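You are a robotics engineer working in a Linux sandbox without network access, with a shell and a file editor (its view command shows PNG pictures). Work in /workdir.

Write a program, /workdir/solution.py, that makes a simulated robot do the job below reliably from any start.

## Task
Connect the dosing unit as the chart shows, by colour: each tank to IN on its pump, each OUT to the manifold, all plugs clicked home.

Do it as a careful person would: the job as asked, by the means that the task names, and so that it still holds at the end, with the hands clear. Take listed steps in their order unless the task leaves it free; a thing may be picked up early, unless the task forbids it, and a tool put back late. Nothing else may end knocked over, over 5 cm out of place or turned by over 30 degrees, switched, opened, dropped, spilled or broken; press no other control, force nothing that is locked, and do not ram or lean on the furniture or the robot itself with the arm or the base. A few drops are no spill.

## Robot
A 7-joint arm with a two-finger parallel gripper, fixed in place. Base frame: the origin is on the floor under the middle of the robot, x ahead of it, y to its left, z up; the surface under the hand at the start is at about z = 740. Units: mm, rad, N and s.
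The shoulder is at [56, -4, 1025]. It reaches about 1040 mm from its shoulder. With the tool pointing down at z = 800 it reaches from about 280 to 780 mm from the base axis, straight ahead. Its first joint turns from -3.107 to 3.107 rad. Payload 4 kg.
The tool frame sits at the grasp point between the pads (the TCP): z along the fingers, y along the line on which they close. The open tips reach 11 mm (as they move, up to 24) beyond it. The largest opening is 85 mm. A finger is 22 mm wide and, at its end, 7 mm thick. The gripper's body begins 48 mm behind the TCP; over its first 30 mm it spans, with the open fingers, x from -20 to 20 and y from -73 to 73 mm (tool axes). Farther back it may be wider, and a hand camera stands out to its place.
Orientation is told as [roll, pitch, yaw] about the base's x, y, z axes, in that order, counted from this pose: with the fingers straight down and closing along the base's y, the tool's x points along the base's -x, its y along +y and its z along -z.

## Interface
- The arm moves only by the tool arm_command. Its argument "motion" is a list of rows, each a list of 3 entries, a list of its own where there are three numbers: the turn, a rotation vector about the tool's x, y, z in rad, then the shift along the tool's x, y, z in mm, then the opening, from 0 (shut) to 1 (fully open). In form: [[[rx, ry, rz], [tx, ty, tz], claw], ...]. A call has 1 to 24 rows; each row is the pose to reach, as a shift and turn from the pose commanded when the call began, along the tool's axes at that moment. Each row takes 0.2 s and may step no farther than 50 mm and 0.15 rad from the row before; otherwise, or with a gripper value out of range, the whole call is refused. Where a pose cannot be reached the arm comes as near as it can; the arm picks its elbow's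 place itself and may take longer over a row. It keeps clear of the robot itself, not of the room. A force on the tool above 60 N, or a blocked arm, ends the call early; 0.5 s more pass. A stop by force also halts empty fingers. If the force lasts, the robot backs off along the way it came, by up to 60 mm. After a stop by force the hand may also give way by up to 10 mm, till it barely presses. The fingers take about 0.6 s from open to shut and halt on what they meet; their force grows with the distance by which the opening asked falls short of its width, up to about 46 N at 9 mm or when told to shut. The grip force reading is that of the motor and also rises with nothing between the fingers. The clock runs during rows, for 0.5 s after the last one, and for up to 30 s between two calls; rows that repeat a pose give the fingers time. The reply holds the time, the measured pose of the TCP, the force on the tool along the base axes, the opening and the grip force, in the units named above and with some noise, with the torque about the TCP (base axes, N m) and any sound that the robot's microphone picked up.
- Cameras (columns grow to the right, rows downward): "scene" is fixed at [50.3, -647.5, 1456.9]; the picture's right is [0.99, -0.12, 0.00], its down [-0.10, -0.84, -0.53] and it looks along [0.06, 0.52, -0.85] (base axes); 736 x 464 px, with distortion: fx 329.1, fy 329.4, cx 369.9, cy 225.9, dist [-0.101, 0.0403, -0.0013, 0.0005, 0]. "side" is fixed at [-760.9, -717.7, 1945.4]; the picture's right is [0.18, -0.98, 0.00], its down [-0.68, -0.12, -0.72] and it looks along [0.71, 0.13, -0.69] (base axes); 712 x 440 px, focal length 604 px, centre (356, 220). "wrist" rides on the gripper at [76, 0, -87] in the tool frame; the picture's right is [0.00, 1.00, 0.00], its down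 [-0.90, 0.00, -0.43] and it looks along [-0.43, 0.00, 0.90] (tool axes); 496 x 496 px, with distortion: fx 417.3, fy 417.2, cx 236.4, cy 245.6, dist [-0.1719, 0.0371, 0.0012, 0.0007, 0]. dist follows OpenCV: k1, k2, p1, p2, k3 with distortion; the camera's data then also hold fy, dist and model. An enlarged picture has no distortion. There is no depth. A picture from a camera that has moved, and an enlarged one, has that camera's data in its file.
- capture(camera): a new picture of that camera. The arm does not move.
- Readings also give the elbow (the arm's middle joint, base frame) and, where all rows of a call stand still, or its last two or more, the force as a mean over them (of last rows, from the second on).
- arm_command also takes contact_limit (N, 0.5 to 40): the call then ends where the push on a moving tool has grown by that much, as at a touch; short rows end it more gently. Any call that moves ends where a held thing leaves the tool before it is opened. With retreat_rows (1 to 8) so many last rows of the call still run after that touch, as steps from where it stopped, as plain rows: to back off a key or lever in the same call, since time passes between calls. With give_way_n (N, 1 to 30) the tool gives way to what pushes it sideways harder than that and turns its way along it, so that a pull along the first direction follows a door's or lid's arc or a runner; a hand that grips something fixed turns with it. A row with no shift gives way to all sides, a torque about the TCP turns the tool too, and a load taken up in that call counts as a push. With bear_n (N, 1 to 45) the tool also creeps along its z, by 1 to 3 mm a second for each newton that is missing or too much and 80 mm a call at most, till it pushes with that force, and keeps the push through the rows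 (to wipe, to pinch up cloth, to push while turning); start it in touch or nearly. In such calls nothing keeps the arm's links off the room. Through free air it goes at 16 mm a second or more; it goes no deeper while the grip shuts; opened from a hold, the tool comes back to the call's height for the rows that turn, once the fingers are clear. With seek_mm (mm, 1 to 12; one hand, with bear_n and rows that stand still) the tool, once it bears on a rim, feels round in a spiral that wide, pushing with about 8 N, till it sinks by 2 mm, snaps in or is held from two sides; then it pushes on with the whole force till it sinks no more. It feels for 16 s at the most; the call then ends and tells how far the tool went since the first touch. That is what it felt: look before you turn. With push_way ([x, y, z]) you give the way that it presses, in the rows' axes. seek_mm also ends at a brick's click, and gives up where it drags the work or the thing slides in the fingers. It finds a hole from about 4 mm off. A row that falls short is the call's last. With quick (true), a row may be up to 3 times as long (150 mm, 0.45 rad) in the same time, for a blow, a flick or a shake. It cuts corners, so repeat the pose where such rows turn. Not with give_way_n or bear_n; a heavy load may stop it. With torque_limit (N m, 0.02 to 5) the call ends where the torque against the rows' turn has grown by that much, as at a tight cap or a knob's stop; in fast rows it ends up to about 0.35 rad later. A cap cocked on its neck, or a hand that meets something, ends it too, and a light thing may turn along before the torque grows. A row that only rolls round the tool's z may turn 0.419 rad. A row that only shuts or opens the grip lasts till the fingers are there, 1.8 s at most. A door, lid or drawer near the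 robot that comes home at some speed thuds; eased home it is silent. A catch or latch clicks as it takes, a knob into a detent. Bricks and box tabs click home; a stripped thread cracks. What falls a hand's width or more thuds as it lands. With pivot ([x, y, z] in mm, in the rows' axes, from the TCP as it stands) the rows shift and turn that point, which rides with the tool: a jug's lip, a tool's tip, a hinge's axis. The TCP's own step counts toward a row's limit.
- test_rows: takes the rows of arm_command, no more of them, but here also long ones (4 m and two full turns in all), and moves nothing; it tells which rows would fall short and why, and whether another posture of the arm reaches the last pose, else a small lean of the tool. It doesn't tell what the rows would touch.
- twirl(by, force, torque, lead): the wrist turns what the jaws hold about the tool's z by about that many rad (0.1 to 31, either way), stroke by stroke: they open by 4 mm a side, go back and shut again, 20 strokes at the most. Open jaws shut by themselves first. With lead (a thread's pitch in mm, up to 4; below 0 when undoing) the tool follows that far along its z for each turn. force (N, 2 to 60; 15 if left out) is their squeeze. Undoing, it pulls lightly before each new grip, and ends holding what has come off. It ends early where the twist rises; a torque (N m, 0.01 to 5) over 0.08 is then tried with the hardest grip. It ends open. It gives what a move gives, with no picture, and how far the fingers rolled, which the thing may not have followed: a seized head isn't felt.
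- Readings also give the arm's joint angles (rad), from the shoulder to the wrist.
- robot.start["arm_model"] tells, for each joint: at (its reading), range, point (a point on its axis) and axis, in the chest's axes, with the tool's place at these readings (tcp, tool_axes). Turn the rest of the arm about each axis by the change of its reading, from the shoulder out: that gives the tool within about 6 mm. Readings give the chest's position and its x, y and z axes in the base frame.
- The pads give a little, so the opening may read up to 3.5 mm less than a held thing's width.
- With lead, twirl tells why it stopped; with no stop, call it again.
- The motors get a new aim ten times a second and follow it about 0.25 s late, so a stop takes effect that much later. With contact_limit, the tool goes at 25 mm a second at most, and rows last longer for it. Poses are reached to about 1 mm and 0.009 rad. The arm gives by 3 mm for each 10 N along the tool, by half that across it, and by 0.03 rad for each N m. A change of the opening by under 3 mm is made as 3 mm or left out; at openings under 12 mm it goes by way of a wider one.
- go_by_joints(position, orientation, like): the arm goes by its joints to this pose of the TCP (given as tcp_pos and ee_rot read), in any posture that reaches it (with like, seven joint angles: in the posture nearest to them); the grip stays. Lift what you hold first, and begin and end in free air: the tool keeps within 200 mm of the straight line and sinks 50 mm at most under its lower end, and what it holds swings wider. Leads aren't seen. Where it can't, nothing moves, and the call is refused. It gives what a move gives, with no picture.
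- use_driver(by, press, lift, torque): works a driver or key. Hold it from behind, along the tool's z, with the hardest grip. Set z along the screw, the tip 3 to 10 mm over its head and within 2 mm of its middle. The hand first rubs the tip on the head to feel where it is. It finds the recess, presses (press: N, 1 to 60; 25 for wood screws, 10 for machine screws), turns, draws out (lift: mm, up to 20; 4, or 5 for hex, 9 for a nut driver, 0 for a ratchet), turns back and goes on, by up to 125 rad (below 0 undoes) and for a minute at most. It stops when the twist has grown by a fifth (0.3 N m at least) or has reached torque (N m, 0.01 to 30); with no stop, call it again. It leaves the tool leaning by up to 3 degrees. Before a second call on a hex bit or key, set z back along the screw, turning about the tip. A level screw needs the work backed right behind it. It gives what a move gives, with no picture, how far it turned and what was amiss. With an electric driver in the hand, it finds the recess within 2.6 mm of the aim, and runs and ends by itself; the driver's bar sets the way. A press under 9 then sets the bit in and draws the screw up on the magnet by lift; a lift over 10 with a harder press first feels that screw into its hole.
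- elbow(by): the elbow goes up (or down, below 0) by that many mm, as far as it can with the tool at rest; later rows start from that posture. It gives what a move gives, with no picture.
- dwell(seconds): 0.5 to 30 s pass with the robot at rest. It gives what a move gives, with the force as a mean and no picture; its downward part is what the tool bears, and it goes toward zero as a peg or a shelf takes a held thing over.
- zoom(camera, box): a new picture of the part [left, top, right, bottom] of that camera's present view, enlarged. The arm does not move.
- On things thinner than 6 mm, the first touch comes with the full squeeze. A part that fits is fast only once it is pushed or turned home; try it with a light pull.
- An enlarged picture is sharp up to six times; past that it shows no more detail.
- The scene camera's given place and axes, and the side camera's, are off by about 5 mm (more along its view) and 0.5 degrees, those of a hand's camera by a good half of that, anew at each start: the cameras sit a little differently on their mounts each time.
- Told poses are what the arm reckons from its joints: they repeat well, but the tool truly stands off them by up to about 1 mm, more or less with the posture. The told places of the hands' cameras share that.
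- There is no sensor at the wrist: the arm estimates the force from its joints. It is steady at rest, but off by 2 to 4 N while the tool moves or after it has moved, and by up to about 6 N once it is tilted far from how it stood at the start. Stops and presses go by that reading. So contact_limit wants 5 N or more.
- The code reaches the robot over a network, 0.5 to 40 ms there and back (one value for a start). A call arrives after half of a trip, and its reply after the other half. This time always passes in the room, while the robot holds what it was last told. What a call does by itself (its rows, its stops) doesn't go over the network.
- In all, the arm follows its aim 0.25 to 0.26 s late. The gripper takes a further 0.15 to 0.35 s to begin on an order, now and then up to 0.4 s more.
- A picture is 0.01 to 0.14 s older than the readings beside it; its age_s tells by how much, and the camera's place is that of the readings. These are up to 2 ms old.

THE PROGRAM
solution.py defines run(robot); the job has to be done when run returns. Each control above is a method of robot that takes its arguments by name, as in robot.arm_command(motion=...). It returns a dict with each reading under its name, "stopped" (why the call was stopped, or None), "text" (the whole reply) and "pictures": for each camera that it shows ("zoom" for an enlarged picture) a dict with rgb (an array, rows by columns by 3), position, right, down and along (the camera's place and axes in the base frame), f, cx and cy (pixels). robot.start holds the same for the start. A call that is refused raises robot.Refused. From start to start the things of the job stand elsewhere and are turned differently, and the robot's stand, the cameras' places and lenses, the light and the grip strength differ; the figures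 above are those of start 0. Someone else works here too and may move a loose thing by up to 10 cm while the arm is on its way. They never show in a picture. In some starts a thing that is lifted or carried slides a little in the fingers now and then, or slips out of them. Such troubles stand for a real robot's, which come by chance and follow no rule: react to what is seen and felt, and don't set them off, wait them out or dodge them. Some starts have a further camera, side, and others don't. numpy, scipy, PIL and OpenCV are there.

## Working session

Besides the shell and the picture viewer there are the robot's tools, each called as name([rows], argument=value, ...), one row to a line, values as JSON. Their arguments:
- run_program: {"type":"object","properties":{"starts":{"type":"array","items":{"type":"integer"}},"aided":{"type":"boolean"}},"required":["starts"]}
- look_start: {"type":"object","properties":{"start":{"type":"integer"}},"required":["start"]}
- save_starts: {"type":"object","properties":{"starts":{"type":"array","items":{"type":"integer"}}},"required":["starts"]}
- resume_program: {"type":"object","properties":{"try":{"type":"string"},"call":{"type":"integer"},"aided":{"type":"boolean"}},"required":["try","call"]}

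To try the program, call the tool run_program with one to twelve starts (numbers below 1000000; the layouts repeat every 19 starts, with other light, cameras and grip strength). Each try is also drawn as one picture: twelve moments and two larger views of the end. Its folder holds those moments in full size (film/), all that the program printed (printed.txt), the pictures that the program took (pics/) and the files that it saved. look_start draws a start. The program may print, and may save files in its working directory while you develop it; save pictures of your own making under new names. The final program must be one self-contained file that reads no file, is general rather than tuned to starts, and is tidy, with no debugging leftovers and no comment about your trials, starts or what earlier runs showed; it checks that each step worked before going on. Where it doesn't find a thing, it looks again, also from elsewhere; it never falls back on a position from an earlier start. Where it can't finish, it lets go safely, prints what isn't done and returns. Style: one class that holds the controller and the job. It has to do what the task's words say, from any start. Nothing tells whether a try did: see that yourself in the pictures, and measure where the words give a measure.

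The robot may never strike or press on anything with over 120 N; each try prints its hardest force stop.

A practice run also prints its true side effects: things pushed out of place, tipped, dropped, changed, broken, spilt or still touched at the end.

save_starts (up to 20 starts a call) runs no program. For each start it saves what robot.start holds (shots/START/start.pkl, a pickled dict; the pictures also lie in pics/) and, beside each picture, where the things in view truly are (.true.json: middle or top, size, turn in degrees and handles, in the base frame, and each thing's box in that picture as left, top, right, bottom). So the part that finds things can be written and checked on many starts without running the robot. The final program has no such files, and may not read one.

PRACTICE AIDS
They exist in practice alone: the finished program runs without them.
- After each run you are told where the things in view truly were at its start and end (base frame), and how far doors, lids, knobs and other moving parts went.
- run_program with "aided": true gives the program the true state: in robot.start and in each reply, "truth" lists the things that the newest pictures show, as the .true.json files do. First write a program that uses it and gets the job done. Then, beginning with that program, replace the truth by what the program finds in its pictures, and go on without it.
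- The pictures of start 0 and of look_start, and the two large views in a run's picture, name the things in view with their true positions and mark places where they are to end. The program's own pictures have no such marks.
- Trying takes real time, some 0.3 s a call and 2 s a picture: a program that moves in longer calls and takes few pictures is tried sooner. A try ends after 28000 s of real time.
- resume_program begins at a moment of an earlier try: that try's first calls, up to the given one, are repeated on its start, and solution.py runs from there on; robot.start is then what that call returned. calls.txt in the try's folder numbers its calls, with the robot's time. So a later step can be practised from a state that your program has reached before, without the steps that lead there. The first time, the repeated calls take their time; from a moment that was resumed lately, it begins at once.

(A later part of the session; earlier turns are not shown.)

```bash
cd /workdir; cat src/d_see.py
```

```text
    # ------------------------------------------------------------------ finding plugs and hoses

    def shows(self, picture, points):
        """Whether the points lie in a picture that was taken with open fingers, clear of them."""
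        height, width = picture["any"].shape
        column, row = np.moveaxis(self.project(picture, points), -1, 0)
        behind_finger = ((np.abs(column - picture["cx"]) > 0.26 * picture["f"])
                         & (row > picture["cy"] + 0.1 * picture["f"]))
        return (column > 2) & (column < width - 3) & (row > 2) & (row < height - 15) & ~behind_finger

    def map_points(self):
        rows, columns = np.indices(MAP_SHAPE)
        local = np.dstack([np.dstack([columns, rows]) * MAP_CELL + MAP_CORNER,
                           np.full(MAP_SHAPE, BARREL_RADIUS)])
        return local @ self.unit_axes.T + np.append(self.origin, self.bench)

    def map_cells(self, points):
        return (self.to_unit(points)[..., :2] - MAP_CORNER) / MAP_CELL

    def edge_steps(self, picture, colour, edges, outward, margin):
        """How much the colour drops across edge points; under another hose a point counts less."""
        inside = self.project(picture, edges - margin * outward)
        own = sample(picture["tint"][colour], inside)
        beyond = sample(picture["tint"][colour], self.project(picture, edges + margin * outward))
        return own - beyond + 0.4 * (sample(picture["any"], inside) - own)

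    def sight_frame(self, picture, centres, axes):
        """For plugs in a picture: the cosine between axis and line of sight, the way across the
        plug, the way from its axis to the side that faces the camera, and its axis as seen."""
        sight = unit(centres - self.camera(picture)[0])
        side = unit(np.cross(axes, sight))
        return ((axes * sight).sum(1)[:, None, None], side[:, None], np.cross(axes, side)[:, None],
                np.cross(sight, side)[:, None])

    def outline_match(self, picture, colour, centres, axes, margin):
        """How well barrels of these poses match a picture: colour inside, none outside."""
        slant, side, top, ahead = self.sight_frame(picture, centres, axes)
        centres, axes = centres[:, None], axes[:, None]
        lengths = np.linspace(-0.8, 0.8, 6)[:, None] * BARREL_HALF
        across = np.array([-0.85, -0.75, -0.45, 0.0, 0.45, 0.75, 0.85])[:, None]
        bulge = np.sqrt(1 - across ** 2)
        edges, outward, weights = [], [], []
        for sign in (-1, 1):
            edges += [centres + lengths * axes + sign * BARREL_RADIUS * side,
                      centres + sign * BARREL_HALF * axes
                      + BARREL_RADIUS * (across * side + sign * np.sign(slant) * bulge * top)]
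            outward += [sign * side + 0 * lengths,
                        unit(np.abs(slant) * across * side + sign * bulge * ahead)]
            hidden = (sign * slant[:, 0] < -0.25) & (np.abs(across.T) < 0.7)
            weights += [np.ones((len(centres), len(lengths))), np.where(hidden, 0.0, 0.8)]
        edges, outward, weights = (np.concatenate(v, 1) for v in (edges, outward, weights))
        return (self.edge_steps(picture, colour, edges, outward, margin) * weights).sum(1) / weights.sum(1)

    def rear_match(self, picture, colour, centres, axes, margin, front=True):
        """How well plugs of these poses match a close picture from behind: at the foot of the
        collar, the end of the hose and, with front, the barrel's far rim."""
        slant, side, top, ahead = self.sight_frame(picture, centres, axes)
        arcs = [(-BARREL_HALF, COLLAR_RADIUS, -1, np.linspace(-1.45, 1.45, 13)),
                (-BARREL_HALF - COLLAR_LENGTH, HOSE_RADIUS, 1, np.linspace(-0.9, 0.9, 7)),
                (BARREL_HALF - 0.5, BARREL_RADIUS - 0.1, 1, np.linspace(-0.8, 0.8, 9))]
        edges, outward = [], []
        for length, radius, sign, angles in arcs[:2 + front]:
            across, bulge = np.sin(angles)[:, None], np.cos(angles)[:, None]
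            edges.append((centres + length * axes)[:, None] + radius * (across * side + bulge * top))
            outward.append(sign * unit(slant * across * side + bulge * ahead))
        return self.edge_steps(picture, colour, np.concatenate(edges, 1), np.concatenate(outward, 1),
                               margin).mean(1)

    @staticmethod
    def maximise(score, start, spread, rounds=9, count=160):
        """Random search that narrows in on the best values. The score function gets rows of values
        and how far the search is (0 to 1)."""
        random = np.random.default_rng(0)
        middle, shape = np.array(start, float), np.diag(np.square(spread, dtype=float))
        for progress in np.linspace(0, 1, rounds):
            trials = np.vstack([middle, random.multivariate_normal(middle, shape, count)])
            best = trials[np.argsort(-score(trials, progress))[:count // 8]]
            shape = 0.7 * (best - middle).T @ (best - middle) / len(best) + 0.15 * shape
            middle = best.mean(0)
        return middle

    def fit_plug(self, plug, pictures, reach):
        """The plug's pose that best fits the pictures. From one picture it is taken to lie flat;
        two also give its height and pitch. Its score is that of the worse picture."""
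        free = float(len(pictures) > 1)

        def matches(values, margin):
            axes = heading(values[:, 3], values[:, 4])
            return np.array([self.outline_match(picture, plug.colour, values[:, :3], axes, margin)
                             for picture in pictures])

        values = self.maximise(
            lambda v, progress: (matches(v, 2.4 - 1.4 * progress).mean(0) - 0.3 * v[:, 4] ** 2
                                 - 0.05 * np.maximum(0, self.bench + BARREL_RADIUS - 2 - v[:, 2])),
            [*plug.centre, plug.yaw, 0.0], [reach, reach, 4 * free, 0.15, 0.1 * free], rounds=10)
        return replace(plug, centre=values[:3], axis=heading(values[3], values[4]),
                       score=matches(values[None], 3.0).min())

    def find_plugs(self, picture):
        """The loose plugs that a picture from above shows whole. A thick spot of colour may be two."""
        points = self.map_points()
        pixels, shown = self.project(picture, points).astype(np.float32), self.shows(picture, points)
        shifts = np.array([(x, y, 0) for x in range(-10, 11, 2) for y in range(-10, 11, 2)], float)
        yaws = np.tile(np.arange(18) * np.pi / 18, len(shifts))
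        shifts = np.repeat(shifts, 18, axis=0)
        plugs = []
        for colour, tint in enumerate(picture["tint"]):
            thick = cv2.GaussianBlur(cv2.remap(tint, pixels, None, cv2.INTER_LINEAR), (0, 0), 5 / MAP_CELL)
            for spot in points[shown & (thick > 0.45) & (thick == cv2.dilate(thick, np.ones((7, 7))))]:
                match = self.outline_match(picture, colour, spot + shifts, heading(yaws), 2.2)
                for _ in range(5):
                    best = match.argmax()
                    if match[best] < 0.36:
                        break
                    plug = self.fit_plug(Plug(colour, spot + shifts[best], heading(yaws[best])), [picture], 1.5)
                    plug = self.confirm(picture, plug)
                    apart = np.linalg.norm(shifts - shifts[best], axis=1)
                    match[apart < 12 if plug else (apart < 9) & (np.cos(2 * (yaws - yaws[best])) > 0.5)] = 0
                    plugs += [plug] if plug else []
        return self.distinct(sorted(plugs, key=lambda plug: -plug.score))

    def confirm(self, picture, barrel):
        """The loose plug that a barrel belongs to, with its hose behind it. None if it is no such plug."""
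        tint = picture["tint"][barrel.colour]

        def hose_behind(plug):
            root = plug.tail - np.outer([1.5, 2.5, 3.5], plug.axis)
            return self.trace(picture, plug, 12)[-1][2].max() + 6 * sample(tint, self.project(picture, root)).mean()

        seated = np.array([self.on_bench(picture, self.seated_plug(s).centre) for s in self.sockets if s.filled])
        around = barrel.centre + 36 * heading(barrel.yaw + np.array([-0.3, 0.3, np.pi - 0.3, np.pi + 0.3]))
        necks = barrel.centre + np.array([along * barrel.axis + across * np.cross(UP, barrel.axis)
                                          for along in (-19, 19) for across in (-7, -3.5, 0, 3.5, 7)])
        if (barrel.score < 0.53 or not self.shows(picture, around).all() or self.to_unit(barrel.centre)[1] < 4
                or sample(tint, self.project(picture, necks)).mean() > 0.29
                or (cdist(seated.reshape(-1, 3), [barrel.centre]) < 14).any()):
            return None
        plug = max(barrel, replace(barrel, axis=-barrel.axis), key=hose_behind)
        return plug if hose_behind(plug) > 1 else None

    @staticmethod
    def distinct(plugs):
        """The plugs without those that repeat an earlier one."""
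        return [plug for i, plug in enumerate(plugs)
                if all(np.linalg.norm(plug.centre - other.centre) > 13 or other.colour != plug.colour
                       for other in plugs[:i])]

    def on_bench(self, picture, point, height=BARREL_RADIUS):
        """Where a raised point seems to lie in a picture, were it this high over the bench."""
        eye = self.camera(picture)[0]
        return eye + (point - eye) * (self.bench + height - eye[2]) / (point[2] - eye[2])

    def trace(self, picture, plug, steps):
        """Beam search along a plug's hose. For each step it gives the places, headings and scores
        of the best tracks, and for each track the one of the step before that it goes on from."""
        turns = np.linspace(-0.32, 0.32, 11)
        places = (self.on_bench(picture, plug.tail, HOSE_RADIUS + 1)
                  + np.outer([-2, 0, 2], np.cross(UP, plug.axis)))
        yaws, scores, bends = np.full(3, plug.yaw + np.pi), np.zeros(3), np.zeros(3)
        layers = [(places, yaws, scores, np.arange(3))]
        for _ in range(steps):
            parents = np.repeat(np.arange(len(yaws)), len(turns))
            change = np.tile(turns, len(yaws))
            yaws = yaws[parents] + change
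            places = places[parents] + TRACE_STEP * heading(yaws)
            probes = places[:, None] + heading(yaws + np.pi / 2)[:, None] * [[-1.6], [0], [1.6]]
            pixels = self.project(picture, probes)
            own = sample(picture["tint"][plug.colour], pixels).mean(1)
            other = sample(picture["any"], pixels).mean(1) - own
            gain = np.minimum(2.8 * own + 1.6 * other - 1.0, 0.6 + 0.6 * own)
            gain = np.where(self.shows(picture, places), gain, -0.1)
            scores = scores[parents] + gain - 3 * change ** 2 - 4 * (change - bends[parents]) ** 2
            order = np.argsort(-scores)[:1500]
            cells = np.round(np.column_stack([places[order, :2] / 2.5, yaws[order] / 0.13]))
            keep = order[np.sort(np.unique(cells @ [1e8, 1e4, 1], return_index=True)[1])[:260]]
            places, yaws, scores, bends = places[keep], yaws[keep], scores[keep], change[keep]
            layers.append((places, yaws, scores, parents[keep]))
        return layers

    @staticmethod
    def track(layers, index=None):
        """The points of one track of a beam search, by default the best one."""
        index = layers[-1][2].argmax() if index is None else index
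        points = []
        for places, _, _, parents in reversed(layers):
            points.append(places[index])
            index = parents[index]
        return np.array(points[::-1])

    def seated_plug(self, socket):
        return Plug(socket.colour, socket.place - BARREL_HALF * self.inward, self.inward)

    def joins(self, picture, plug, ends):
        """For each end that the plug's hose can be followed to: (score, plug, end, hose)."""
        layers = self.trace(picture, plug, int(HOSE_LENGTH / TRACE_STEP) + 8)
        found = []
        for end in ends:
            other = self.seated_plug(end) if isinstance(end, Socket) else end
            tail = self.on_bench(picture, other.tail, HOSE_RADIUS + 1)
            best = (-np.inf, 0, 0)
            for step in range(len(layers) - 20, len(layers)):
                places, yaws, scores, _ = layers[step]
                total = (scores - (np.linalg.norm(places - tail, axis=1) / 3) ** 2
                         - 6 * wrap(yaws - other.yaw) ** 2) / step
                total -= ((step * TRACE_STEP - HOSE_LENGTH) / 70) ** 2
                best = max(best, (total.max(), step, total.argmax()))
            if best[0] > 0.25:
                found.append((best[0], plug, end, self.track(layers[:best[1] + 1], best[2])))
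        return found

    def tie(self, plug, end, hose, picture):
        """Notes a plug's hose, where other hoses cover it, and the plug or socket at its end."""
        pixels = self.project(picture, hose)
        covered = hose[sample(picture["any"], pixels) > sample(picture["tint"][plug.colour], pixels) + 0.3]
        plug.mate, plug.hose, plug.covered = end, hose, covered
        if isinstance(end, Plug):
            end.mate, end.hose, end.covered = plug, hose[::-1], covered

    def open_ends(self, plugs):
        """The plugs, and the sockets of half connected hoses, whose other end is not known yet."""
        return ([s for s in self.sockets if s.filled and not s.partner.filled and all(p.mate is not s for p in plugs)]
                + [plug for plug in plugs if plug.mate is None])

    def pair_up(self, plugs, pictures):
        """Pairs the ends between which a hose can be followed."""
        ends = self.open_ends(plugs)
        found = [(*join, picture) for plug in plugs for picture in pictures if self.shows(picture, plug.tail)
                 for join in self.joins(picture, plug, [e for e in ends if e is not plug and e.colour == plug.colour])]
        for _, plug, end, hose, picture in sorted(found, key=lambda join: -join[0]):
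            if {plug, end} <= set(self.open_ends(plugs)):
                self.tie(plug, end, hose, picture)

    def pair_rest(self, plugs, pictures):
        """Follows the hoses from the ends that are left. Where no plug was found at the far end of
        one, it adds a plug there."""
        traces = []
        for end in self.open_ends(plugs):
            start = self.seated_plug(end) if isinstance(end, Socket) else end
            for picture in pictures:
                if self.shows(picture, start.tail):
                    layers = self.trace(picture, start, int(HOSE_LENGTH / TRACE_STEP))
                    traces.append((layers[-1][2].max(), end, self.track(layers)[::-1], picture))
        for _, end, hose, picture in sorted(traces, key=lambda trace: -trace[0]):
            if end in self.open_ends(plugs):
                axis = unit(hose[0] - hose[4])
                guess = Plug(end.colour, hose[0] + (BARREL_HALF + COLLAR_LENGTH) * axis + 4 * UP, axis)
                near = [p for p in plugs if p.colour == end.colour and p.mate is None and p is not end
                        and np.linalg.norm(p.centre - guess.centre) < 120]
                plugs += [] if near else [guess]
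                self.tie(min(near or [guess], key=lambda p: np.linalg.norm(p.centre - guess.centre)), end, hose, picture)

    def look_down(self, target, distance, high=0.1):
        """A picture from as nearly straight above the target as the arm can take."""
        return self.look_at(target, [(2 * abs(side) + 4 * slope + 6 * (1 - share), self.facing + side,
                                      slope, share * distance, high)
                                     for side in (0, -0.3, 0.3, -0.7, 0.7)
                                     for slope in (0.0, 0.12, 0.24, 0.36, 0.5, 0.65, 0.8)
                                     for share in (1, 0.9, 0.8)])

    def survey(self, enough, first=None):
        """Views the bench from one place after another till enough of the loose plugs are seen. It
        begins over a given point, else where plugs are expected, and ends over the bends of hoses that
        could not be followed. Gives the plugs and pictures."""
        stations = [self.from_unit(self.middle + offset, 170, 0) for offset in (-450, -225, 0, 225, 450)]
        if first is not None:
            first = self.from_unit(self.to_unit(first)[0], 170, 0)
            stations = [first] + sorted(stations, key=lambda station: np.linalg.norm(station - first))[:3]
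        else:
            here = self.to_unit(self.pose()[0])[0]
            wanted = {cdist([place], stations).argmin() for place in self.expected}
            order = sorted(range(len(stations)), reverse=bool(here > self.middle))
            stations = [stations[i] for i in sorted(order, key=lambda i: i not in wanted)]
        sightings, plugs, pictures = [], [], []
        for station in stations + [None, None]:
            if station is None:
                bends = [plug.centre - 160 * plug.axis for plug in plugs if plug.mate is None]
                along = self.to_unit(self.random.choice(bends or stations))[0] + self.random.uniform(-60, 60)
                station = self.from_unit(along, self.random.uniform(200 if bends else 100, 260), 0)
            try:
                picture = self.look_down(station, 500, 0.2)
            except Trouble:
                continue
            pictures.append(picture)
            eye = self.camera(picture)[0]
            sightings += [(np.linalg.norm(plug.centre[:2] - eye[:2]), plug) for plug in self.find_plugs(picture)]
            plugs = [replace(plug) for plug in
                     self.distinct([plug for _, plug in sorted(sightings, key=lambda seen: seen[0])])]
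            self.pair_up(plugs, pictures)
            plugs = [plug for plug in plugs if plug.mate is not None or not any(
                other.mate is not None and other.colour == plug.colour and cdist([plug.centre], other.hose).min() < 9
                for other in plugs)]
            if enough(plugs):
                break
        self.pair_rest(plugs, pictures)
        if first is None:
            self.expected = [plug.hose.mean(0) for plug in plugs]
        return plugs, pictures

    def inspect(self, plug):
        """Looks at a plug from straight above; gives it anew, the other plugs and the picture. A plug
        that is not seen again is looked for anew once; after that it is taken to be hidden."""
        picture = self.look_down(plug.centre, 330)
        plugs = self.find_plugs(picture)
        same = min((p for p in plugs if p.colour == plug.colour and p.axis @ plug.axis > 0.7),
                   key=lambda p: np.linalg.norm(p.centre - plug.centre), default=None)
        if same is None or np.linalg.norm(same.centre - plug.centre) > 30:
            if plug.score > 0 and not self.reluctance(plug.centre):
                self.setbacks.append(plug.centre)
                raise Trouble("a plug is no longer where it was seen")
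            same = replace(plug, score=0.0)
        return (replace(plug, centre=same.centre, axis=same.axis, score=same.score),
                [other for other in plugs if other is not same], picture)

    def present_camera(self):
        place, axes = self.pose()
        return dict(self.lens, position=place + axes @ self.mount,
                    **{name: axes @ way for name, way in self.camera_axes.items()})

    def zoom_on(self, point, reach):
        """An enlarged picture of what lies within reach of a point."""
        camera = self.present_camera()
        half = self.lens["f"] * reach / np.linalg.norm(point - camera["position"])
        middle = np.clip(self.project(camera, point), half, self.picture_size - half)
        return self.look([int(edge) for edge in (*(middle - half), *(middle + half))])

    def seat_gap(self, socket):
        """How far the plug in a socket stands out from its home; None where none is seen. The
        camera has to look from behind the plug."""
        picture = self.zoom_on(socket.place - 28 * self.inward, 32)
        gaps = np.arange(-2.0, NIPPLE_LENGTH, 0.2)
        centres = socket.place - np.outer(BARREL_HALF + gaps, self.inward)
        axes = np.tile(self.inward, (len(gaps), 1))
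        match = np.max([self.rear_match(picture, socket.colour, centres + shift * self.unit_axes[:, 0],
                                        axes, 0.8, front=False) for shift in np.arange(-1.5, 1.6, 0.5)], axis=0)
        return float(np.median(gaps[match > match.max() - 0.08])) if match.max() > 0.4 else None
```

```bash
cd /workdir; cat src/e_job.py
```

```text
    # ------------------------------------------------------------------ taking hold

    def grip_at(self, point, yaw, lean, width):
        """The grip whose lowest finger edge is at the bench, or level with a raised point's
        underside."""
        axes = hand_axes(yaw, lean)
        corner = np.append(point[:2], max(point[2] - GRIP_LOW, self.bench + 0.7))
        opening = BARREL_OPENING if width > 2 * HOSE_RADIUS else HOSE_OPENING
        place = corner - axes @ [FINGER_HALF * np.sign(lean), 0, self.tip_length(width)]
        return Grip(place, axes, opening, width)

    def plug_grip(self, plug):
        """The grip with which a plug can be put in."""
        return self.grip_at(plug.centre - GRIP_BACK * heading(plug.yaw), plug.yaw, LEAN, 2 * BARREL_RADIUS)

    def crowding(self, grip, colour, picture, others):
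        """The area, in square mm, that hoses and other plugs take of the fingers' way. Hoses of other
        colours count between the fingers too, as they may be raised and get caught there."""
        tip = self.tip_length(grip.width)
        gaps = np.arange(grip.width / 2 + 3, grip.opening / 2 + FINGER_THICKNESS + 2, 1.5)
        shape = np.array([(x, side * y, tip) for x in np.arange(-15, 15.1, 1.5) for y in gaps for side in (-1, 1)])
        points = shape @ grip.axes.T + grip.place
        points = points[points[:, 2] < points[:, 2].min() + 12] * [1, 1, 0] + (self.bench + 5) * UP
        taken = sample(picture["any"], self.project(picture, points)) > 0.45
        for other in others:
            offsets = (points - other.centre)[:, :2]
            along = np.clip(offsets @ other.axis[:2], -BARREL_HALF - COLLAR_LENGTH, BARREL_HALF + NIPPLE_LENGTH)
            taken |= np.linalg.norm(offsets - np.outer(along, other.axis[:2]), axis=1) < COLLAR_RADIUS
        shape = np.array([(x, y, tip - back) for x in (-FINGER_HALF, 0, FINGER_HALF)
                          for y in np.linspace(-1, 1, 15) * (grip.opening / 2 + 3) for back in range(0, 41, 5)])
        foreign = np.delete(picture["tint"], colour, axis=0).max(0)
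        caught = sample(foreign, self.project(picture, shape @ grip.axes.T + grip.place)) > 0.45
        return (taken.sum() + caught.sum()) * 1.5 ** 2

    def crossed_at(self, plug, picture, steps=20):
        """How far behind a plug's tip the last hose lies that crosses over it or over the first
        part of its own hose; 0 if none does."""
        front = plug.centre + np.outer(np.arange(BARREL_HALF + NIPPLE_LENGTH, -24, -TRACE_STEP), plug.axis)
        pixels = self.project(picture, np.vstack([front, self.track(self.trace(picture, plug, steps))]))
        foreign = np.delete(picture["tint"], plug.colour, axis=0).max(0)
        over = sample(cv2.dilate(foreign, np.ones((2, 2))), pixels) > 0.5
        over &= sample(picture["tint"][plug.colour], pixels) < 0.4
        return TRACE_STEP * (np.flatnonzero(over).max(initial=-1) + 1)

    def take_hold(self, grip, leeway):
        """Lowers the open fingers till they touch, at most leeway too high, and shuts them."""
        self.slide(grip.place + 12 * UP, grip.axes, step=6, contact_limit=10)
        for _ in range(2):
            self.slide(grip.place - 4 * UP, grip.axes, step=1.5, contact_limit=7)
            rest = self.pose()[0][2] - grip.place[2]
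            if rest < 2.5:
                break
        if rest > leeway:
            raise Trouble("the fingers came down on something")
        self.slide(grip.place + (rest + 1.0) * UP, grip.axes)
        width = self.set_opening(0.0)
        if not grip.width - 3.5 < width < grip.width + 1.5:
            raise Trouble(f"the fingers shut to {width:.1f} mm instead of {grip.width:.0f} mm")

    def let_go(self, opening):
        """Opens the fingers and draws them back along their own line."""
        self.set_opening(opening)
        place, axes = self.aim
        self.slide(place - 35 * axes[:, 2] + 10 * UP, step=12)

    def lift_clear(self):
        """Raises the fingers over all hoses."""
        place = self.aim[0]
        if place[2] < self.bench + 110:
            self.slide(np.append(place[:2], self.bench + 115), step=20)

    def put_down(self):
        """After a setback: lays down what the fingers may hold, and lifts the hand."""
        self.aim = place, axes = self.pose()
        if self.opening == 0:
            _, out, height = self.to_unit(place + axes[:, 2] * self.tip_length(2 * BARREL_RADIUS))
            if self.state["grip_width"] > 3 and height > 15:
                self.slide(place + self.unit_axes[:, 1] * max(0.0, 90 - out), step=5, contact_limit=15)
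                self.slide(self.aim[0] - (height - 9) * UP, step=5, contact_limit=8)
            self.let_go(RELEASE_OPENING)
        self.shed()
        self.lift_clear()
        self.shed()

    # ------------------------------------------------------------------ putting a plug in

    def held_at(self, grip, plug):
        """A plug's middle and axis in the tool frame of a grip."""
        return grip.axes.T @ (plug.centre - grip.place), grip.axes.T @ heading(plug.yaw)

    def pose_for(self, held, socket, out, up=0.0):
        """The hand's pose that holds the plug on the socket's axis, so far out from home and up."""
        centre, axis = held
        lean = np.clip(np.arctan2(axis[2], -axis[0]), LEAN - 0.12, LEAN + 0.15)
        axes = hand_axes(self.facing, lean)
        tip = centre + (BARREL_HALF + NIPPLE_LENGTH) * axis
        return socket.place + (NIPPLE_LENGTH - out) * self.inward + up * UP - axes @ tip, axes

    def transfer(self, plug, socket, pinned):
        """The hand's poses from a plug on the bench to just before its socket. A plug that lies
        under a hose is first drawn out backward."""
        grip = self.plug_grip(plug)
        held = self.held_at(grip, plug)
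        freed = grip.place + 3 * UP - heading(plug.yaw) * (35.0 if pinned else 0.0)
        lifted = (freed + (CARRY_HEIGHT - BARREL_RADIUS) * UP
                  + self.unit_axes[:, 1] * max(0.0, 70 - self.to_unit(plug.centre)[1]))
        return [(freed, grip.axes), (lifted, grip.axes),
                self.pose_for(held, socket, 60, CARRY_HEIGHT - SOCKET_HEIGHT), self.pose_for(held, socket, 42, 31)]

    def route(self, plug, socket, pinned=False):
        """The planned way that takes a plug from the bench into its socket, or None."""
        grip = self.plug_grip(plug)
        if not self.hand_fits(grip.place, grip.axes, grip.opening):
            return None
        return self.plan([(grip.place + APPROACH_HEIGHT * UP, grip.axes), *self.transfer(plug, socket, pinned),
                          self.pose_for(self.held_at(grip, plug), socket, 0)], pull=0.05)

    def carry(self, poses):
        """Takes what is held through the poses."""
        found = self.plan([self.aim] + poses, first=self.joints())
        if found is None:
            raise Trouble("found no way for the arm")
        self.follow(found[2], 8.0)

    def measure_held(self, held, colour):
        """Finds from a close picture how the plug lies in the fingers."""
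        self.settle()
        place, axes = self.pose()
        centre, axis = place + axes @ held[0], axes @ held[1]
        picture = self.zoom_on(centre - 4 * axis, 32)
        side = axes[:, 1]
        top = np.cross(axis, side)

        def poses(values):
            return (centre + values[:, :3] @ [axis, top, side],
                    unit(axis + values[:, 3:] @ [top, side]))

        def score(values, progress):
            return (self.rear_match(picture, colour, *poses(values), 1.5 - 1.1 * progress)
                    - ((values / [40, 60, 12, 3, 0.3]) ** 2).sum(1))

        fits = np.array([self.maximise(score, [0, rise, 0, pitch, 0], [3, 2.5, 0.5, 0.08, 0.01], rounds=12)
                         for rise, pitch in ((0, 0), (-5, 0), (5, 0), (0, -0.2), (0, 0.2))])
        best = fits[[score(fits, 1.0).argmax()]]
        if score(best, 0.7)[0] < 0.4:
            raise Trouble("the plug is not seen in the fingers")
        if best[0, 0] < -6 or abs(best[0, 3]) > 0.22:
            raise Trouble("the plug has slid too far in the fingers")
        centre, axis = poses(best)
        return axes.T @ (centre[0] - place), axes.T @ axis[0]

    def push(self, nose, home):
        """Pushes the plug straight on, ever harder and rocking it a little about its nose, till it
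        clicks. Home is the hand's pose at the click. Gives how far the plug still stands out."""
        target, axes = home[0] + home[1] @ nose, home[1]
        heard, zero, trim = len(self.sounds), np.array(self.state["force"]), np.zeros(3)
        rocking = [ROCKING * [np.sin(a), 0, np.cos(a)] @ self.unit_axes.T for a in np.arange(8) * np.pi / 4]

        def out():
            place, facing = self.pose()
            return (target - place - facing @ nose) @ self.inward

        def pose(depth, force, tilt=np.zeros(3)):
            facing = cv2.Rodrigues(tilt)[0] @ axes
            return self.loaded((target - depth * self.inward - facing @ nose, facing), nose, force)

        self.drive([pose(depth, np.zeros(3)) for depth in np.linspace(out(), NIPPLE_LENGTH / 2, 8)])
        for force in PUSH_FORCES:
            depth, load = max(out() - 1, -2), force * self.inward + trim
            self.drive([pose(depth, load, tilt) for tilt in rocking] + [pose(depth, load)] * 3)
            if "snap" in " ".join(self.sounds[heard:]) or (force > 12 and out() > NIPPLE_LENGTH - 3):
                break
            felt = self.state["force"] - zero
            trim += 0.5 * (felt - (felt @ self.inward) * self.inward)
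        self.drive([pose(out(), share * load) for share in (0.75, 0.5, 0.25, 0.0)])
        return out()

    def insert(self, nominal, socket):
        """Brings the held plug into the socket, trying beside the aim if it meets the rim."""
        for miss in ((0, 0), (0, 0), (0, 2), (0, -2), (2, 0), (-2, 0)):
            held = self.measure_held(nominal, socket.colour)
            place, axes = self.pose_for(held, socket, 0)
            place = place + self.unit_axes[:, [0, 2]] @ miss
            self.slide(place - (NIPPLE_LENGTH + 16) * self.inward, axes, step=10)
            self.slide(place - (NIPPLE_LENGTH + 5) * self.inward, axes, step=4)
            nose = held[0] + (BARREL_HALF + 0.7 * NIPPLE_LENGTH) * held[1]
            if self.push(nose, (place, axes)) < NIPPLE_LENGTH - 3:
                return
            self.slide(self.aim[0] - 16 * self.inward, step=4)
            self.slide(*self.pose_for(held, socket, 42, 31), step=10)
        raise Trouble(f"the plug would not go into {socket}")

    def connect(self, plug, socket, picture, route):
        """Takes a plug from the bench and puts it into the socket."""
        _, joints, way = route
        self.setbacks.append(plug.centre)
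        self.set_opening(BARREL_OPENING)
        self.travel(*way[0][0], joints[0])
        self.settle()
        seen = self.fit_plug(plug, [picture, self.look()], 2.5)
        if seen.score < 0.5 or np.linalg.norm((seen.centre - plug.centre)[:2]) > 8:
            raise Trouble("a plug is no longer where it was seen")
        grip = self.plug_grip(seen)
        self.slide(grip.place + 50 * UP, grip.axes)
        self.take_hold(grip, 3.5)
        freed, *poses = self.transfer(seen, socket, self.crossed_at(plug, picture) > 0)
        self.slide(self.aim[0] + freed[0] - grip.place, step=10)
        self.carry(poses)
        self.doubtful.append(socket)
        self.insert(self.held_at(grip, seen), socket)
        self.let_go(BARREL_OPENING + 3)
        self.settle()
        gap = self.seat_gap(socket)
        self.lift_clear()
        if gap is not None and gap < SEAT_TOLERANCE:
            socket.filled = socket.home = True
            self.doubtful.remove(socket)
            self.setbacks.clear()

    def press_home(self, socket, gap):
        """Takes a plug that is not quite home by its collar and presses on the back of its barrel."""
        axes = hand_axes(self.facing, LEAN)
        corner = np.array([-FINGER_HALF, 0, self.tip_length(2 * COLLAR_RADIUS)])
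        place = socket.place - (2 * BARREL_HALF + gap + 2) * self.inward + UP - axes @ corner
        found = self.plan([(place - 70 * axes[:, 2], axes), (place, axes), (place + 12 * self.inward, axes)],
                          pull=0.05)
        if found is None:
            raise Trouble(f"{socket} is out of reach")
        self.set_opening(BARREL_OPENING)
        self.travel(place - 70 * axes[:, 2], axes, found[1][0])
        self.slide(place, axes, step=5, contact_limit=10)
        if self.set_opening(0.0) > 2 * COLLAR_RADIUS - 4:
            self.push(corner + axes.T @ self.inward * (2 * BARREL_HALF + 0.7 * NIPPLE_LENGTH),
                      (place + (gap + 2) * self.inward, axes))
        self.let_go(BARREL_OPENING)
        self.lift_clear()

    def check_socket(self):
        """Looks at the nearest doubtful socket: is a plug in it, and home? If it is not, presses it."""
        here = self.to_unit(self.pose()[0])[0]
        socket = min(self.doubtful, key=lambda s: abs(self.to_unit(s.place)[0] - here))
        socket.filled = True
        gap = self.seat_gap(socket) if self.faces(socket) else None
        for turned, steep in ((0.0, 0.75), (0.3, 0.55), (-0.3, 0.9)):
            if gap is None:
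                with suppress(Trouble):
                    self.look_at(socket.place, [(3 * abs(side - turned) + 3 * abs(slope - steep) + distance / 500,
                                                 self.facing + side, slope, distance, 0.05)
                                                for side in (0, -0.3, 0.3) for slope in (0.55, 0.75, 0.9)
                                                for distance in (230, 270)])
                    gap = self.seat_gap(socket)
        socket.filled, socket.home = gap is not None, gap is not None and gap < SEAT_TOLERANCE
        if socket.filled and not socket.home and socket.presses < 4:
            socket.presses += 1
            self.press_home(socket, gap)
        else:
            self.doubtful = [other for other in self.doubtful if other is not socket]

    def faces(self, socket):
        """Whether the camera now has a good close view of a plug in this socket."""
        camera = self.present_camera()
        sight = socket.place - 30 * self.inward - camera["position"]
        return (self.opening == FULL_OPENING and np.linalg.norm(sight) < 300
                and 0.45 < unit(sight) @ self.inward < 0.85 and abs(unit(sight) @ camera["right"]) < 0.24
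                and abs(unit(sight) @ camera["down"]) < 0.35)
```

```bash
cd /workdir; cat src/f_lay.py src/g_job.py src/z_run.py
```

```text
    # ------------------------------------------------------------------ moving hoses on the bench

    @staticmethod
    def outline(plug):
        """Points along a plug, its hose, and the loose plug at its other end."""
        ends = [end for end in (plug, plug.mate) if isinstance(end, Plug)]
        return np.vstack([end.centre + np.outer(np.arange(-24, 29, 4), end.axis) for end in ends] + [plug.hose])

    @staticmethod
    def laid_out(link, centres, yaws):
        """Points along laid hoses for a link, whose inner plugs have these places and headings."""
        shape = resting_hose(np.arange(-50, HOSE_LENGTH + 51, 15), link.side)[0] * [1, SPLAY, 1]
        return centres[..., None, :] + np.einsum("...ij,kj->...ki", turn(2, yaws), shape)

    def free_room(self, leaving, link, pictures):
        """A map of the distance to the nearest hose, or to the ground under an earlier link. What lies
        at the points that are leaving does not count."""
        points = self.map_points()
        taken, nearest = np.zeros(MAP_SHAPE, np.uint8), np.full(MAP_SHAPE, np.inf)
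        for picture in pictures:
            away = np.linalg.norm((points - self.camera(picture)[0])[..., :2], axis=-1)
            better = self.shows(picture, points) & (away < nearest)
            nearest[better] = away[better]
            taken[better] = sample(picture["any"], self.project(picture, points[better])) > 0.45
        for cell in self.map_cells(leaving):
            cv2.circle(taken, np.round(cell).astype(int).tolist(), int(12 / MAP_CELL), 0, -1)
        taken[self.under_arcs(points, link)] = 1
        return cv2.distanceTransform(1 - taken, cv2.DIST_L2, 5) * MAP_CELL

    def under_arcs(self, points, before=None):
        """Whether the points lie between the unit and a hose that is connected, or that will be
        before the given link is."""
        along, out, _ = np.moveaxis(self.to_unit(points), -1, 0)
        inside = np.zeros(along.shape, bool)
        for i, link in enumerate(self.links):
            if link.ends_in == 2 or before in self.links[i + 1:]:
                a, b = self.to_unit(np.array([link.inner.place, link.outer.place]))[:, 0]
                bulge = 0.42 * np.sqrt(max(HOSE_LENGTH ** 2 - (b - a) ** 2, 1.0))
                inside |= np.hypot((2 * along - a - b) / (b - a), np.maximum(0, out - 38) / bulge) < 1
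        return inside

    def on_table(self, points):
        """How far inside the bench's edges, and the unit's face, the points lie."""
        along, out, _ = np.moveaxis(self.to_unit(points), -1, 0)
        return np.minimum(self.middle + BENCH_BEYOND - np.abs(along - self.middle),
                          np.minimum(out, BENCH_DEPTH - out))

    def out_of_lane(self, points, link):
        """How far the farthest of the points (last but one axis) lies outside a link's lane."""
        along, out, _ = np.moveaxis(self.to_unit(points), -1, 0)
        along = link.side * (along - self.middle)
        across = along + np.tan(LANE_SLANT) * (out - 105)
        return np.max([link.lane[0] - across, across - link.lane[1], 10 - along, 0 * along], axis=(0, -1))

    def cramped(self, centres, yaws):
        """A cost for plugs that lie where the leaning hand comes near the limits of its reach."""
        wrists = centres + (self.lengths[2] + 24) * heading(yaws + np.pi, np.pi / 2 - LEAN)
        span = np.linalg.norm(wrists - self.shoulder, axis=-1)
        return (np.maximum(0, 300 - span) + np.maximum(0, span + 70 - self.lengths[:2].sum())) / 15

    def reluctance(self, points):
        """A cost for points near which something has been tried in vain."""
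        return sum(0.8 * (np.linalg.norm((points - place)[..., :2], axis=-1) < 14) for place in self.setbacks)

    def pose_grid(self, alongs, outs, turns):
        """All combinations of places on the bench and headings, as points and yaws."""
        along, out, yaw = (grid.ravel() for grid in np.meshgrid(alongs, outs, self.facing + np.radians(turns)))
        return (np.column_stack([along, out, np.full(len(out), BARREL_RADIUS)]) @ self.unit_axes.T
                + np.append(self.origin, self.bench)), yaw

    def best_spots(self, socket, centres, yaws, cost):
        """The few best of these plug poses that differ and from which the socket can be reached."""
        cost = cost + self.cramped(centres, yaws) + self.reluctance(centres)
        spots = []
        for i in np.argsort(cost)[:300]:
            spot = Plug(socket.colour, centres[i], heading(yaws[i]), -cost[i])
            if (all(np.linalg.norm(spot.centre - s.centre) > 25 or abs(spot.yaw - s.yaw) > 0.3 for s in spots)
                    and self.route(spot, socket)):
                spots.append(spot)
                if len(spots) == 5:
                    break
        return spots

    def berth_spots(self, link, room):
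        """Poses for the inner plug of a link's hose, with room for the whole hose in its berth."""
        along, out, _ = self.to_unit(link.berth.centre)
        centres, yaws = self.pose_grid(along + np.arange(-60, 61, 10), out + np.arange(-30, 31, 10),
                                       -link.side * np.arange(5, 56, 10))
        shapes = self.laid_out(link, centres, yaws)
        gaps = sample(room, self.map_cells(shapes))
        reach = np.abs(self.to_unit(shapes)[..., 0] - self.middle).max(1)
        cost = (np.maximum(0, 36 - gaps.min(1)) / 10 + (gaps < 10).sum(1) / 4
                + np.maximum(0, 35 - self.on_table(shapes).min(1)) / 5
                + np.maximum(0, reach + 100 - self.middle - BENCH_BEYOND) / 10 + self.out_of_lane(shapes, link) / 15
                + np.linalg.norm(centres - link.berth.centre, axis=1) / 60 + np.abs(wrap(yaws - link.berth.yaw)))
        return self.best_spots(link.inner, centres, yaws, cost)

    def plug_spots(self, plug, link, socket, pictures):
        """Poses with room for the fingers to which a plug can be moved. A hose that is plugged in at the
        other end springs back toward its resting shape, so they then lie near that end."""
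        room = self.free_room(self.outline(replace(plug, mate=None, hose=plug.hose[:len(plug.hose) // 2])), link, pictures)
        side = link.side if socket is link.outer or link.ends_in == 0 else -link.side
        if link.ends_in:
            rest = self.from_unit(self.to_unit(plug.mate.place)[0] + side * HOSE_WIDTH, 50, BARREL_RADIUS)
            alongs, reach = self.to_unit(rest)[0] + side * np.arange(-30, 211, 10), 130
        else:
            rest = plug.centre
            alongs, reach = self.to_unit(rest)[0] + np.arange(-120, 121, 10), 40
        centres, yaws = self.pose_grid(alongs, np.arange(60, 271, 10), -side * np.arange(-15, 91, 15))
        line = centres[:, None] + heading(yaws)[:, None] * [[-30], [-12], [0], [20]]
        gaps = (sample(room, self.map_cells(line)) + [12, 0, 4, 14]).min(1)
        stretch = np.linalg.norm(centres - rest, axis=1)
        natural = self.facing - side * stretch / 200 if link.ends_in else link.berth.yaw
        cost = (np.maximum(0, 50 - gaps) / 12 + np.maximum(0, 27 - gaps) / 2 + np.maximum(0, stretch - reach) / 25
                + np.linalg.norm(centres - plug.centre, axis=1) / 200 + wrap(yaws - natural) ** 2)
        return self.best_spots(socket, centres, yaws, cost)

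    def spare_grips(self, holds, colour, others, picture):
        """Grips at the holds as (cost, hold, grip), the best first."""
        grips = []
        for hold in holds:
            if (self.on_table(hold.point) < 12
                    or sample(picture["tint"][colour], self.project(picture, hold.point[None])) < 0.4):
                continue
            for facing in (hold.yaw, hold.yaw + np.pi):
                for lean in (0.0, 0.35, -0.35):
                    grip = self.grip_at(hold.point, facing, lean, hold.width)
                    if (self.hand_fits(grip.place, grip.axes, grip.opening)
                            and np.isfinite(self.postures(grip.place, grip.axes)[1]).any()):
                        crowding = min(self.crowding(grip, colour, picture, others), 100)
                        grips.append((hold.drawback + abs(lean) + 0.1 * abs(wrap(facing - self.facing))
                                      + 2 * self.under_arcs(hold.point) + self.reluctance(hold.point)
                                      + crowding / (20 if hold.width > BARREL_RADIUS else 12), hold, grip))
        return sorted(grips, key=lambda option: option[0])[:25]

    @staticmethod
    def hose_hold(hose, index, drawback):
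        """A hold on a traced hose, heading toward the plug that the trace began at."""
        way = hose[index - 2] - hose[index + 2]
        return Hold(hose[index], np.arctan2(way[1], way[0]), index * TRACE_STEP, 2 * HOSE_RADIUS, drawback)

    @staticmethod
    def landing(hold, grip, centre, yaw, side):
        """The hand's pose when the held hose rests with its plug at this place and heading, and its other
        end on that side."""
        (resting,), (resting_yaw,) = resting_hose(np.array([hold.length]), side)
        swivel = turn(2, yaw + resting_yaw - hold.yaw)
        return ((centre + turn(2, yaw) @ resting) * [1, 1, 0] + swivel @ (grip.place - hold.point * [1, 1, 0]),
                swivel @ grip.axes)

    def drags(self, plug, side, spots, others, picture):
        """Ways to move a plug to one of the spots, holding its barrel or its hose, whose other end
        belongs on that side; as (cost, point, grip, poses). From under another hose it is first drawn
        out backward; a loop in its own hose is unwound."""
        hose = self.track(self.trace(picture, plug, 40))
        crossing = self.crossed_at(plug, picture, 30)
        unwinding = bend(plug.hose) - np.pi * side
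        other_end = (self.seated_plug(plug.mate) if isinstance(plug.mate, Socket) else plug.mate).tail
        holds = [Hold(plug.tail - length * plug.axis, plug.yaw, length, 2 * BARREL_RADIUS, 0.0)
                 for length in (-15, -21, -27, -33)]
        holds += [self.hose_hold(hose, i, 0.6 + i / 7) for i in range(3, len(hose) - 2)]
        for cost, hold, grip in self.spare_grips(holds, plug.colour, others, picture):
            behind = hold.length + COLLAR_LENGTH + 2 * BARREL_HALF + NIPPLE_LENGTH
            trapped = behind < crossing + 10
            freed = grip.place + 3 * UP - (0 if trapped or not crossing else crossing + 15) * heading(hold.yaw)
            rise = (60 + 0.4 * behind) * UP
            for spot in spots:
                angle = wrap(spot.yaw - plug.yaw)
                if abs(angle - unwinding) > np.pi:
                    angle = np.clip(unwinding, -2.2, 2.2)
                drop, axes = self.landing(hold, grip, spot.centre, plug.yaw + angle, side)
                if cdist([freed + rise, drop + rise], [other_end]).max() < HOSE_LENGTH - behind:
                    yield (cost - spot.score + 4 * trapped, hold.point, grip,
                           [(freed, grip.axes), (freed + rise, grip.axes), (drop + rise, axes), (drop, axes)])

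    def lifts(self, plug, link, spots, others, picture):
        """Ways to lift a loose hose by its middle, so that both plugs hang, and to lay it down with
        this plug on one of the spots; as (cost, point, grip, poses). The hand comes down on an arc
        round the plugs, which keeps the hose stretched."""
        hose, middle = plug.hose, len(plug.hose) // 2
        holds = [self.hose_hold(hose, i, abs(i - middle) / 5) for i in range(3, len(hose) - 3)]
        ahead = (plug.centre + plug.mate.centre) / 2 - hose[middle]
        buried = self.under_arcs(self.outline(plug)).any()
        for cost, hold, grip in self.spare_grips(holds, plug.colour, others, picture):
            offset = hold.length - middle * TRACE_STEP
            hold = replace(hold, length=HOSE_LENGTH / 2 + np.clip(offset, -70, 70))
            hang = HANGING_LENGTH + abs(offset)
            first = grip.place + (20 * UP - 70 * unit(ahead) if buried else 0.1 * ahead + 0.35 * hang * UP)
            top = grip.place + (0.0 if buried else 0.6) * ahead + (hang + 60) * UP
            for spot in spots:
                drop, axes = self.landing(hold, grip, spot.centre, spot.yaw, link.side)
                way = [drop + reach * HANGING_LENGTH * spot.axis + height * hang * UP
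                       for reach, height in ((1.04, 1.25), (0.98, 0.98), (0.55, 0.84), (0.17, 0.5))]
                yield (cost - spot.score, hold.point, grip,
                       [(first, grip.axes), self.stretched(top, grip.axes),
                        *(self.stretched(place, axes) for place in way), (drop, axes)])

    def shift(self, options):
        """Carries out the best feasible one of the ways to move a hose."""
        for _, point, grip, poses in sorted(options, key=lambda option: option[0])[:80]:
            drop, axes = poses[-1]
            poses = [(grip.place + APPROACH_HEIGHT * UP, grip.axes), *poses[:-1], (drop + 15 * UP, axes)]
            found = self.hand_fits(drop, axes, grip.opening) and self.plan(poses, pull=0.05)
            if found and all(self.hand_fits(*pose, grip.opening) for pose, _ in found[2]):
                break
        else:
            raise Trouble("found no way to move a hose")
        self.setbacks.append(point)
        self.set_opening(grip.opening)
        self.travel(*poses[0], found[1][0])
        self.slide(grip.place + 50 * UP, grip.axes)
        self.take_hold(grip, 8.0)
        raised = (self.aim[0][2] - grip.place[2]) * UP
        for place, facing in poses[1:3]:
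            self.pull(place + raised, facing)
        self.carry(poses[3:4])
        self.settle(3.0)
        self.carry(poses[4:])
        self.slide(drop + raised, step=2, contact_limit=7)
        self.let_go(RELEASE_OPENING)
        self.lift_clear()

    # ------------------------------------------------------------------ the job

    def plan_links(self):
        """Orders the links from the middle of the unit outward and gives each hose a lane on the
        bench, beyond those before it. So no plug comes to lie under a connected hose."""
        def offset(socket):
            return self.to_unit(socket.place)[0] - self.middle

        pairs = sorted(((s, s.partner) for s in self.sockets if s.role in ("IN", "OUT")),
                       key=lambda pair: abs(offset(pair[0]) + offset(pair[1])))
        for i, (inner, outer) in enumerate(pairs):
            side, begin, innermost = np.sign(offset(outer)), FIRST_LANE + i * LANE_WIDTH / 2, i < 2
            lane = (-np.inf if innermost else begin, begin + LANE_WIDTH if i + 2 < len(pairs) else np.inf)
            place = self.from_unit(self.middle + side * (begin + 20), 80 if innermost else 105, BARREL_RADIUS)
            yaw = self.facing - side * LANE_SLANT * (1.0 if i else 0.5)
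            self.links.append(Link(inner, outer, side, lane, Plug(inner.colour, place, heading(yaw))))

    @staticmethod
    def inner_end(plug, link):
        """The plug of a loose hose from which it bends toward the link's side."""
        return plug if link.side * bend(plug.hose[15:-15]) > 0 else plug.mate

    def lane_of(self, plug, links):
        """The index of the link in whose lane a loose hose lies, else -1. The more often a hose was laid
        there, the less exactly it has to."""
        outline = self.outline(plug)
        fits = [(link.inner.colour != plug.colour, self.out_of_lane(outline, link), k) for k, link in enumerate(links)
                if self.out_of_lane(outline, link) < 20 + 45 * link.moves ** 0.5
                and (link.moves > 2 or not self.under_arcs(outline, link).any())]
        return min(fits)[2] if fits and self.on_table(outline).min() > -70 else -1

    def burden(self, lower, upper):
        """A cost for lifting a hose from under another, which is carried along if it lies near the hold."""
        points = lower.covered[cdist(lower.covered, self.outline(upper)).min(1) < 8]
        return 4 * (cdist(points, [lower.hose[len(lower.hose) // 2]]) < 80).any() + 0.6 * (len(points) > 0)

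    def next_move(self, hoses, links):
        """The first move, as (hose, link), of the best way to get the hoses into their lanes, none under
        a later one; None if they are there. It avoids lifting a hose from under another or laying it on
        one, if need be by parking one in the wrong lane. A hose is given by one of its plugs."""
        burdens = [[0 if upper is lower else self.burden(lower, upper) for upper in hoses] for lower in hoses]
        places = [self.lane_of(hose, links) for hose in hoses]
        homes = [k if k >= 0 and links[k].inner.colour == hose.colour and k not in places[:i] else -1
                 for i, (hose, k) in enumerate(zip(hoses, places))]
        homes = [-1 if any(burdens[i][j] and later > k and links[k].moves + links[later].moves < 5
                           for j, later in enumerate(homes)) else k for i, k in enumerate(homes)]
        blocks = [[5 * (place == k if place >= 0 else
                        cdist(self.outline(hose), self.laid_out(link, link.berth.centre, link.berth.yaw)).min() < 20)
                   for hose, place in zip(hoses, places)] for k, link in enumerate(links)]
        wanted = sum(min(sum(hose.colour == c for hose in hoses), sum(link.inner.colour == c for link in links))
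                     for c in range(len(COLOURS)))
        queue, done = [(0.0, (-1,) * len(hoses), ())], set()
        while queue:
            cost, moved, first = heapq.heappop(queue)
            if moved in done:
                continue
            done.add(moved)
            lanes = [home if lane < 0 else lane for lane, home in zip(moved, homes)]
            if sum(lane >= 0 and links[lane].inner.colour == hose.colour for hose, lane in zip(hoses, lanes)) == wanted:
                return (hoses[first[0]], links[first[1]]) if first else None
            free = set(range(len(links))) - set(lanes)
            for i, hose in enumerate(hoses):
                lying = [j for j, lane in enumerate(moved) if lane < 0 and j != i]
                effort = 1 + (moved[i] < 0) * (sum(burdens[i][j] for j in lying) + 2 * self.reluctance(hose.hose.mean(0)))
                for k in free | ({homes[i]} - {-1} if moved[i] < 0 else set()):
                    if moved[i] >= 0 or k != places[i] or links[k].inner.colour == hose.colour:
                        step = (effort + sum(blocks[k][j] for j in lying) + 0.2 * (k + 2 in free)
                                + np.linalg.norm(hose.centre - links[k].berth.centre) / 5000)
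                        heapq.heappush(queue, (cost + step, (*moved[:i], k, *moved[i + 1:]), first or (i, k)))
        return None

    def berth(self, plug, link, plugs, pictures):
        """Lays a loose hose into a link's lane."""
        plug = self.inner_end(plug, link)
        self.setbacks.append(plug.hose.mean(0))
        self.expected.append(link.berth.centre)
        spots = self.berth_spots(link, self.free_room(self.outline(plug), link, pictures))
        from_middle = np.abs(np.linspace(-1, 1, len(plug.hose))) + (self.on_table(plug.hose) < 0)
        picture = self.look_down(plug.hose[from_middle.argmin()], 360)
        self.shift(self.lifts(plug, link, spots, [p for p in plugs if p not in (plug, plug.mate)], picture))
        link.moves += 1
        del self.setbacks[-2:]

    def put_in(self, plug, link, socket, pictures):
        """Puts a plug into its socket, or first moves it to where it can be taken."""
        plug, others, picture = self.inspect(plug)
        crossing = self.crossed_at(plug, picture)
        route = (self.crowding(self.plug_grip(plug), plug.colour, picture, others) <= 8 + 15 * link.misses
                 and self.reluctance(plug.centre) < 1.5 and plug.score > 0 and crossing < 25
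                 and self.route(plug, socket, crossing > 0))
        if route:
            self.connect(plug, socket, picture, route)
            link.misses = 0
        else:
            link.misses += 1
            spots = self.plug_spots(plug, link, socket, pictures + [picture])
            self.shift(self.drags(plug, link.side if socket is link.inner else -link.side, spots, others, picture))

    def begin_link(self):
        """With no hose half connected: moves a hose to its lane or, once all lie there, goes on with
        the first plug of the next link."""
        waiting = [link for link in self.links if link.ends_in == 0]
        plugs, pictures = self.survey(lambda seen: sum(p.hose is not None for p in seen) >= 2 * len(waiting))
        hoses = [plug for i, plug in enumerate(plugs) if isinstance(plug.mate, Plug) and plug.mate not in plugs[:i]]
        move = self.next_move(hoses, waiting)
        if move:
            return self.berth(*move, plugs, pictures)
        ready = [(hose, link) for k, link in enumerate(waiting) for hose in hoses
                 if hose.colour == link.inner.colour and self.lane_of(hose, waiting) == k]
        if not ready:
            raise Trouble("found no plug to go on with")
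        hose, link = ready[0]
        if link.misses % 3 == 2:
            link.misses += 1
            return self.berth(hose, link, plugs, pictures)
        self.put_in(self.inner_end(hose, link), link, link.inner, pictures)

    def finish_link(self, link):
        """Goes on with the second plug of a link."""
        filled = link.inner if link.inner.filled else link.outer
        plugs, pictures = self.survey(lambda seen: any(plug.mate is filled for plug in seen),
                                      0.6 * filled.partner.place + 0.4 * filled.place)
        plug = next((plug for plug in plugs if plug.mate is filled), None)
        if plug is None:
            raise Trouble(f"lost sight of the hose from {filled}")
        self.put_in(plug, link, filled.partner, pictures)

    def advance(self):
        """Takes one step of the job; tells whether there was one left."""
        if any("pop" in sound for sound in self.sounds):
            self.sounds.clear()
            self.doubtful += [socket for socket in self.sockets if socket.filled]
        begun = [link for link in self.links if link.ends_in == 1]
        if not self.links:
            self.calibrate(self.find_sockets())
            self.plan_links()
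        elif self.doubtful:
            self.check_socket()
        elif begun:
            self.checked = False
            self.finish_link(begun[0])
        elif any(link.ends_in == 0 for link in self.links):
            self.checked = False
            self.begin_link()
        elif not self.checked:
            self.doubtful, self.checked = list(self.sockets), True
        else:
            return False
        return True

    def run(self):
        failures = 0
        for _ in range(MOST_STEPS):
            try:
                if not self.advance():
                    break
                failures = 0
            except (Trouble, self.robot.Refused) as trouble:
                print(f"Trying again: {trouble}.")
                failures += 1
                with suppress(Trouble, self.robot.Refused):
                    self.put_down()
                if failures == MOST_FAILURES:
                    break
        if not self.links:
            print("Nothing is connected: the sockets were not found.")
            return
        with suppress(Trouble, self.robot.Refused):
            self.look_down(self.from_unit(self.middle, 150, 0), 500)
        missing = [str(socket) for socket in self.sockets if not socket.home]
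        print(f"Not clicked home: {', '.join(missing)}." if missing else "All twelve plugs are home.")


def run(robot):
    DosingJob(robot).run()
```

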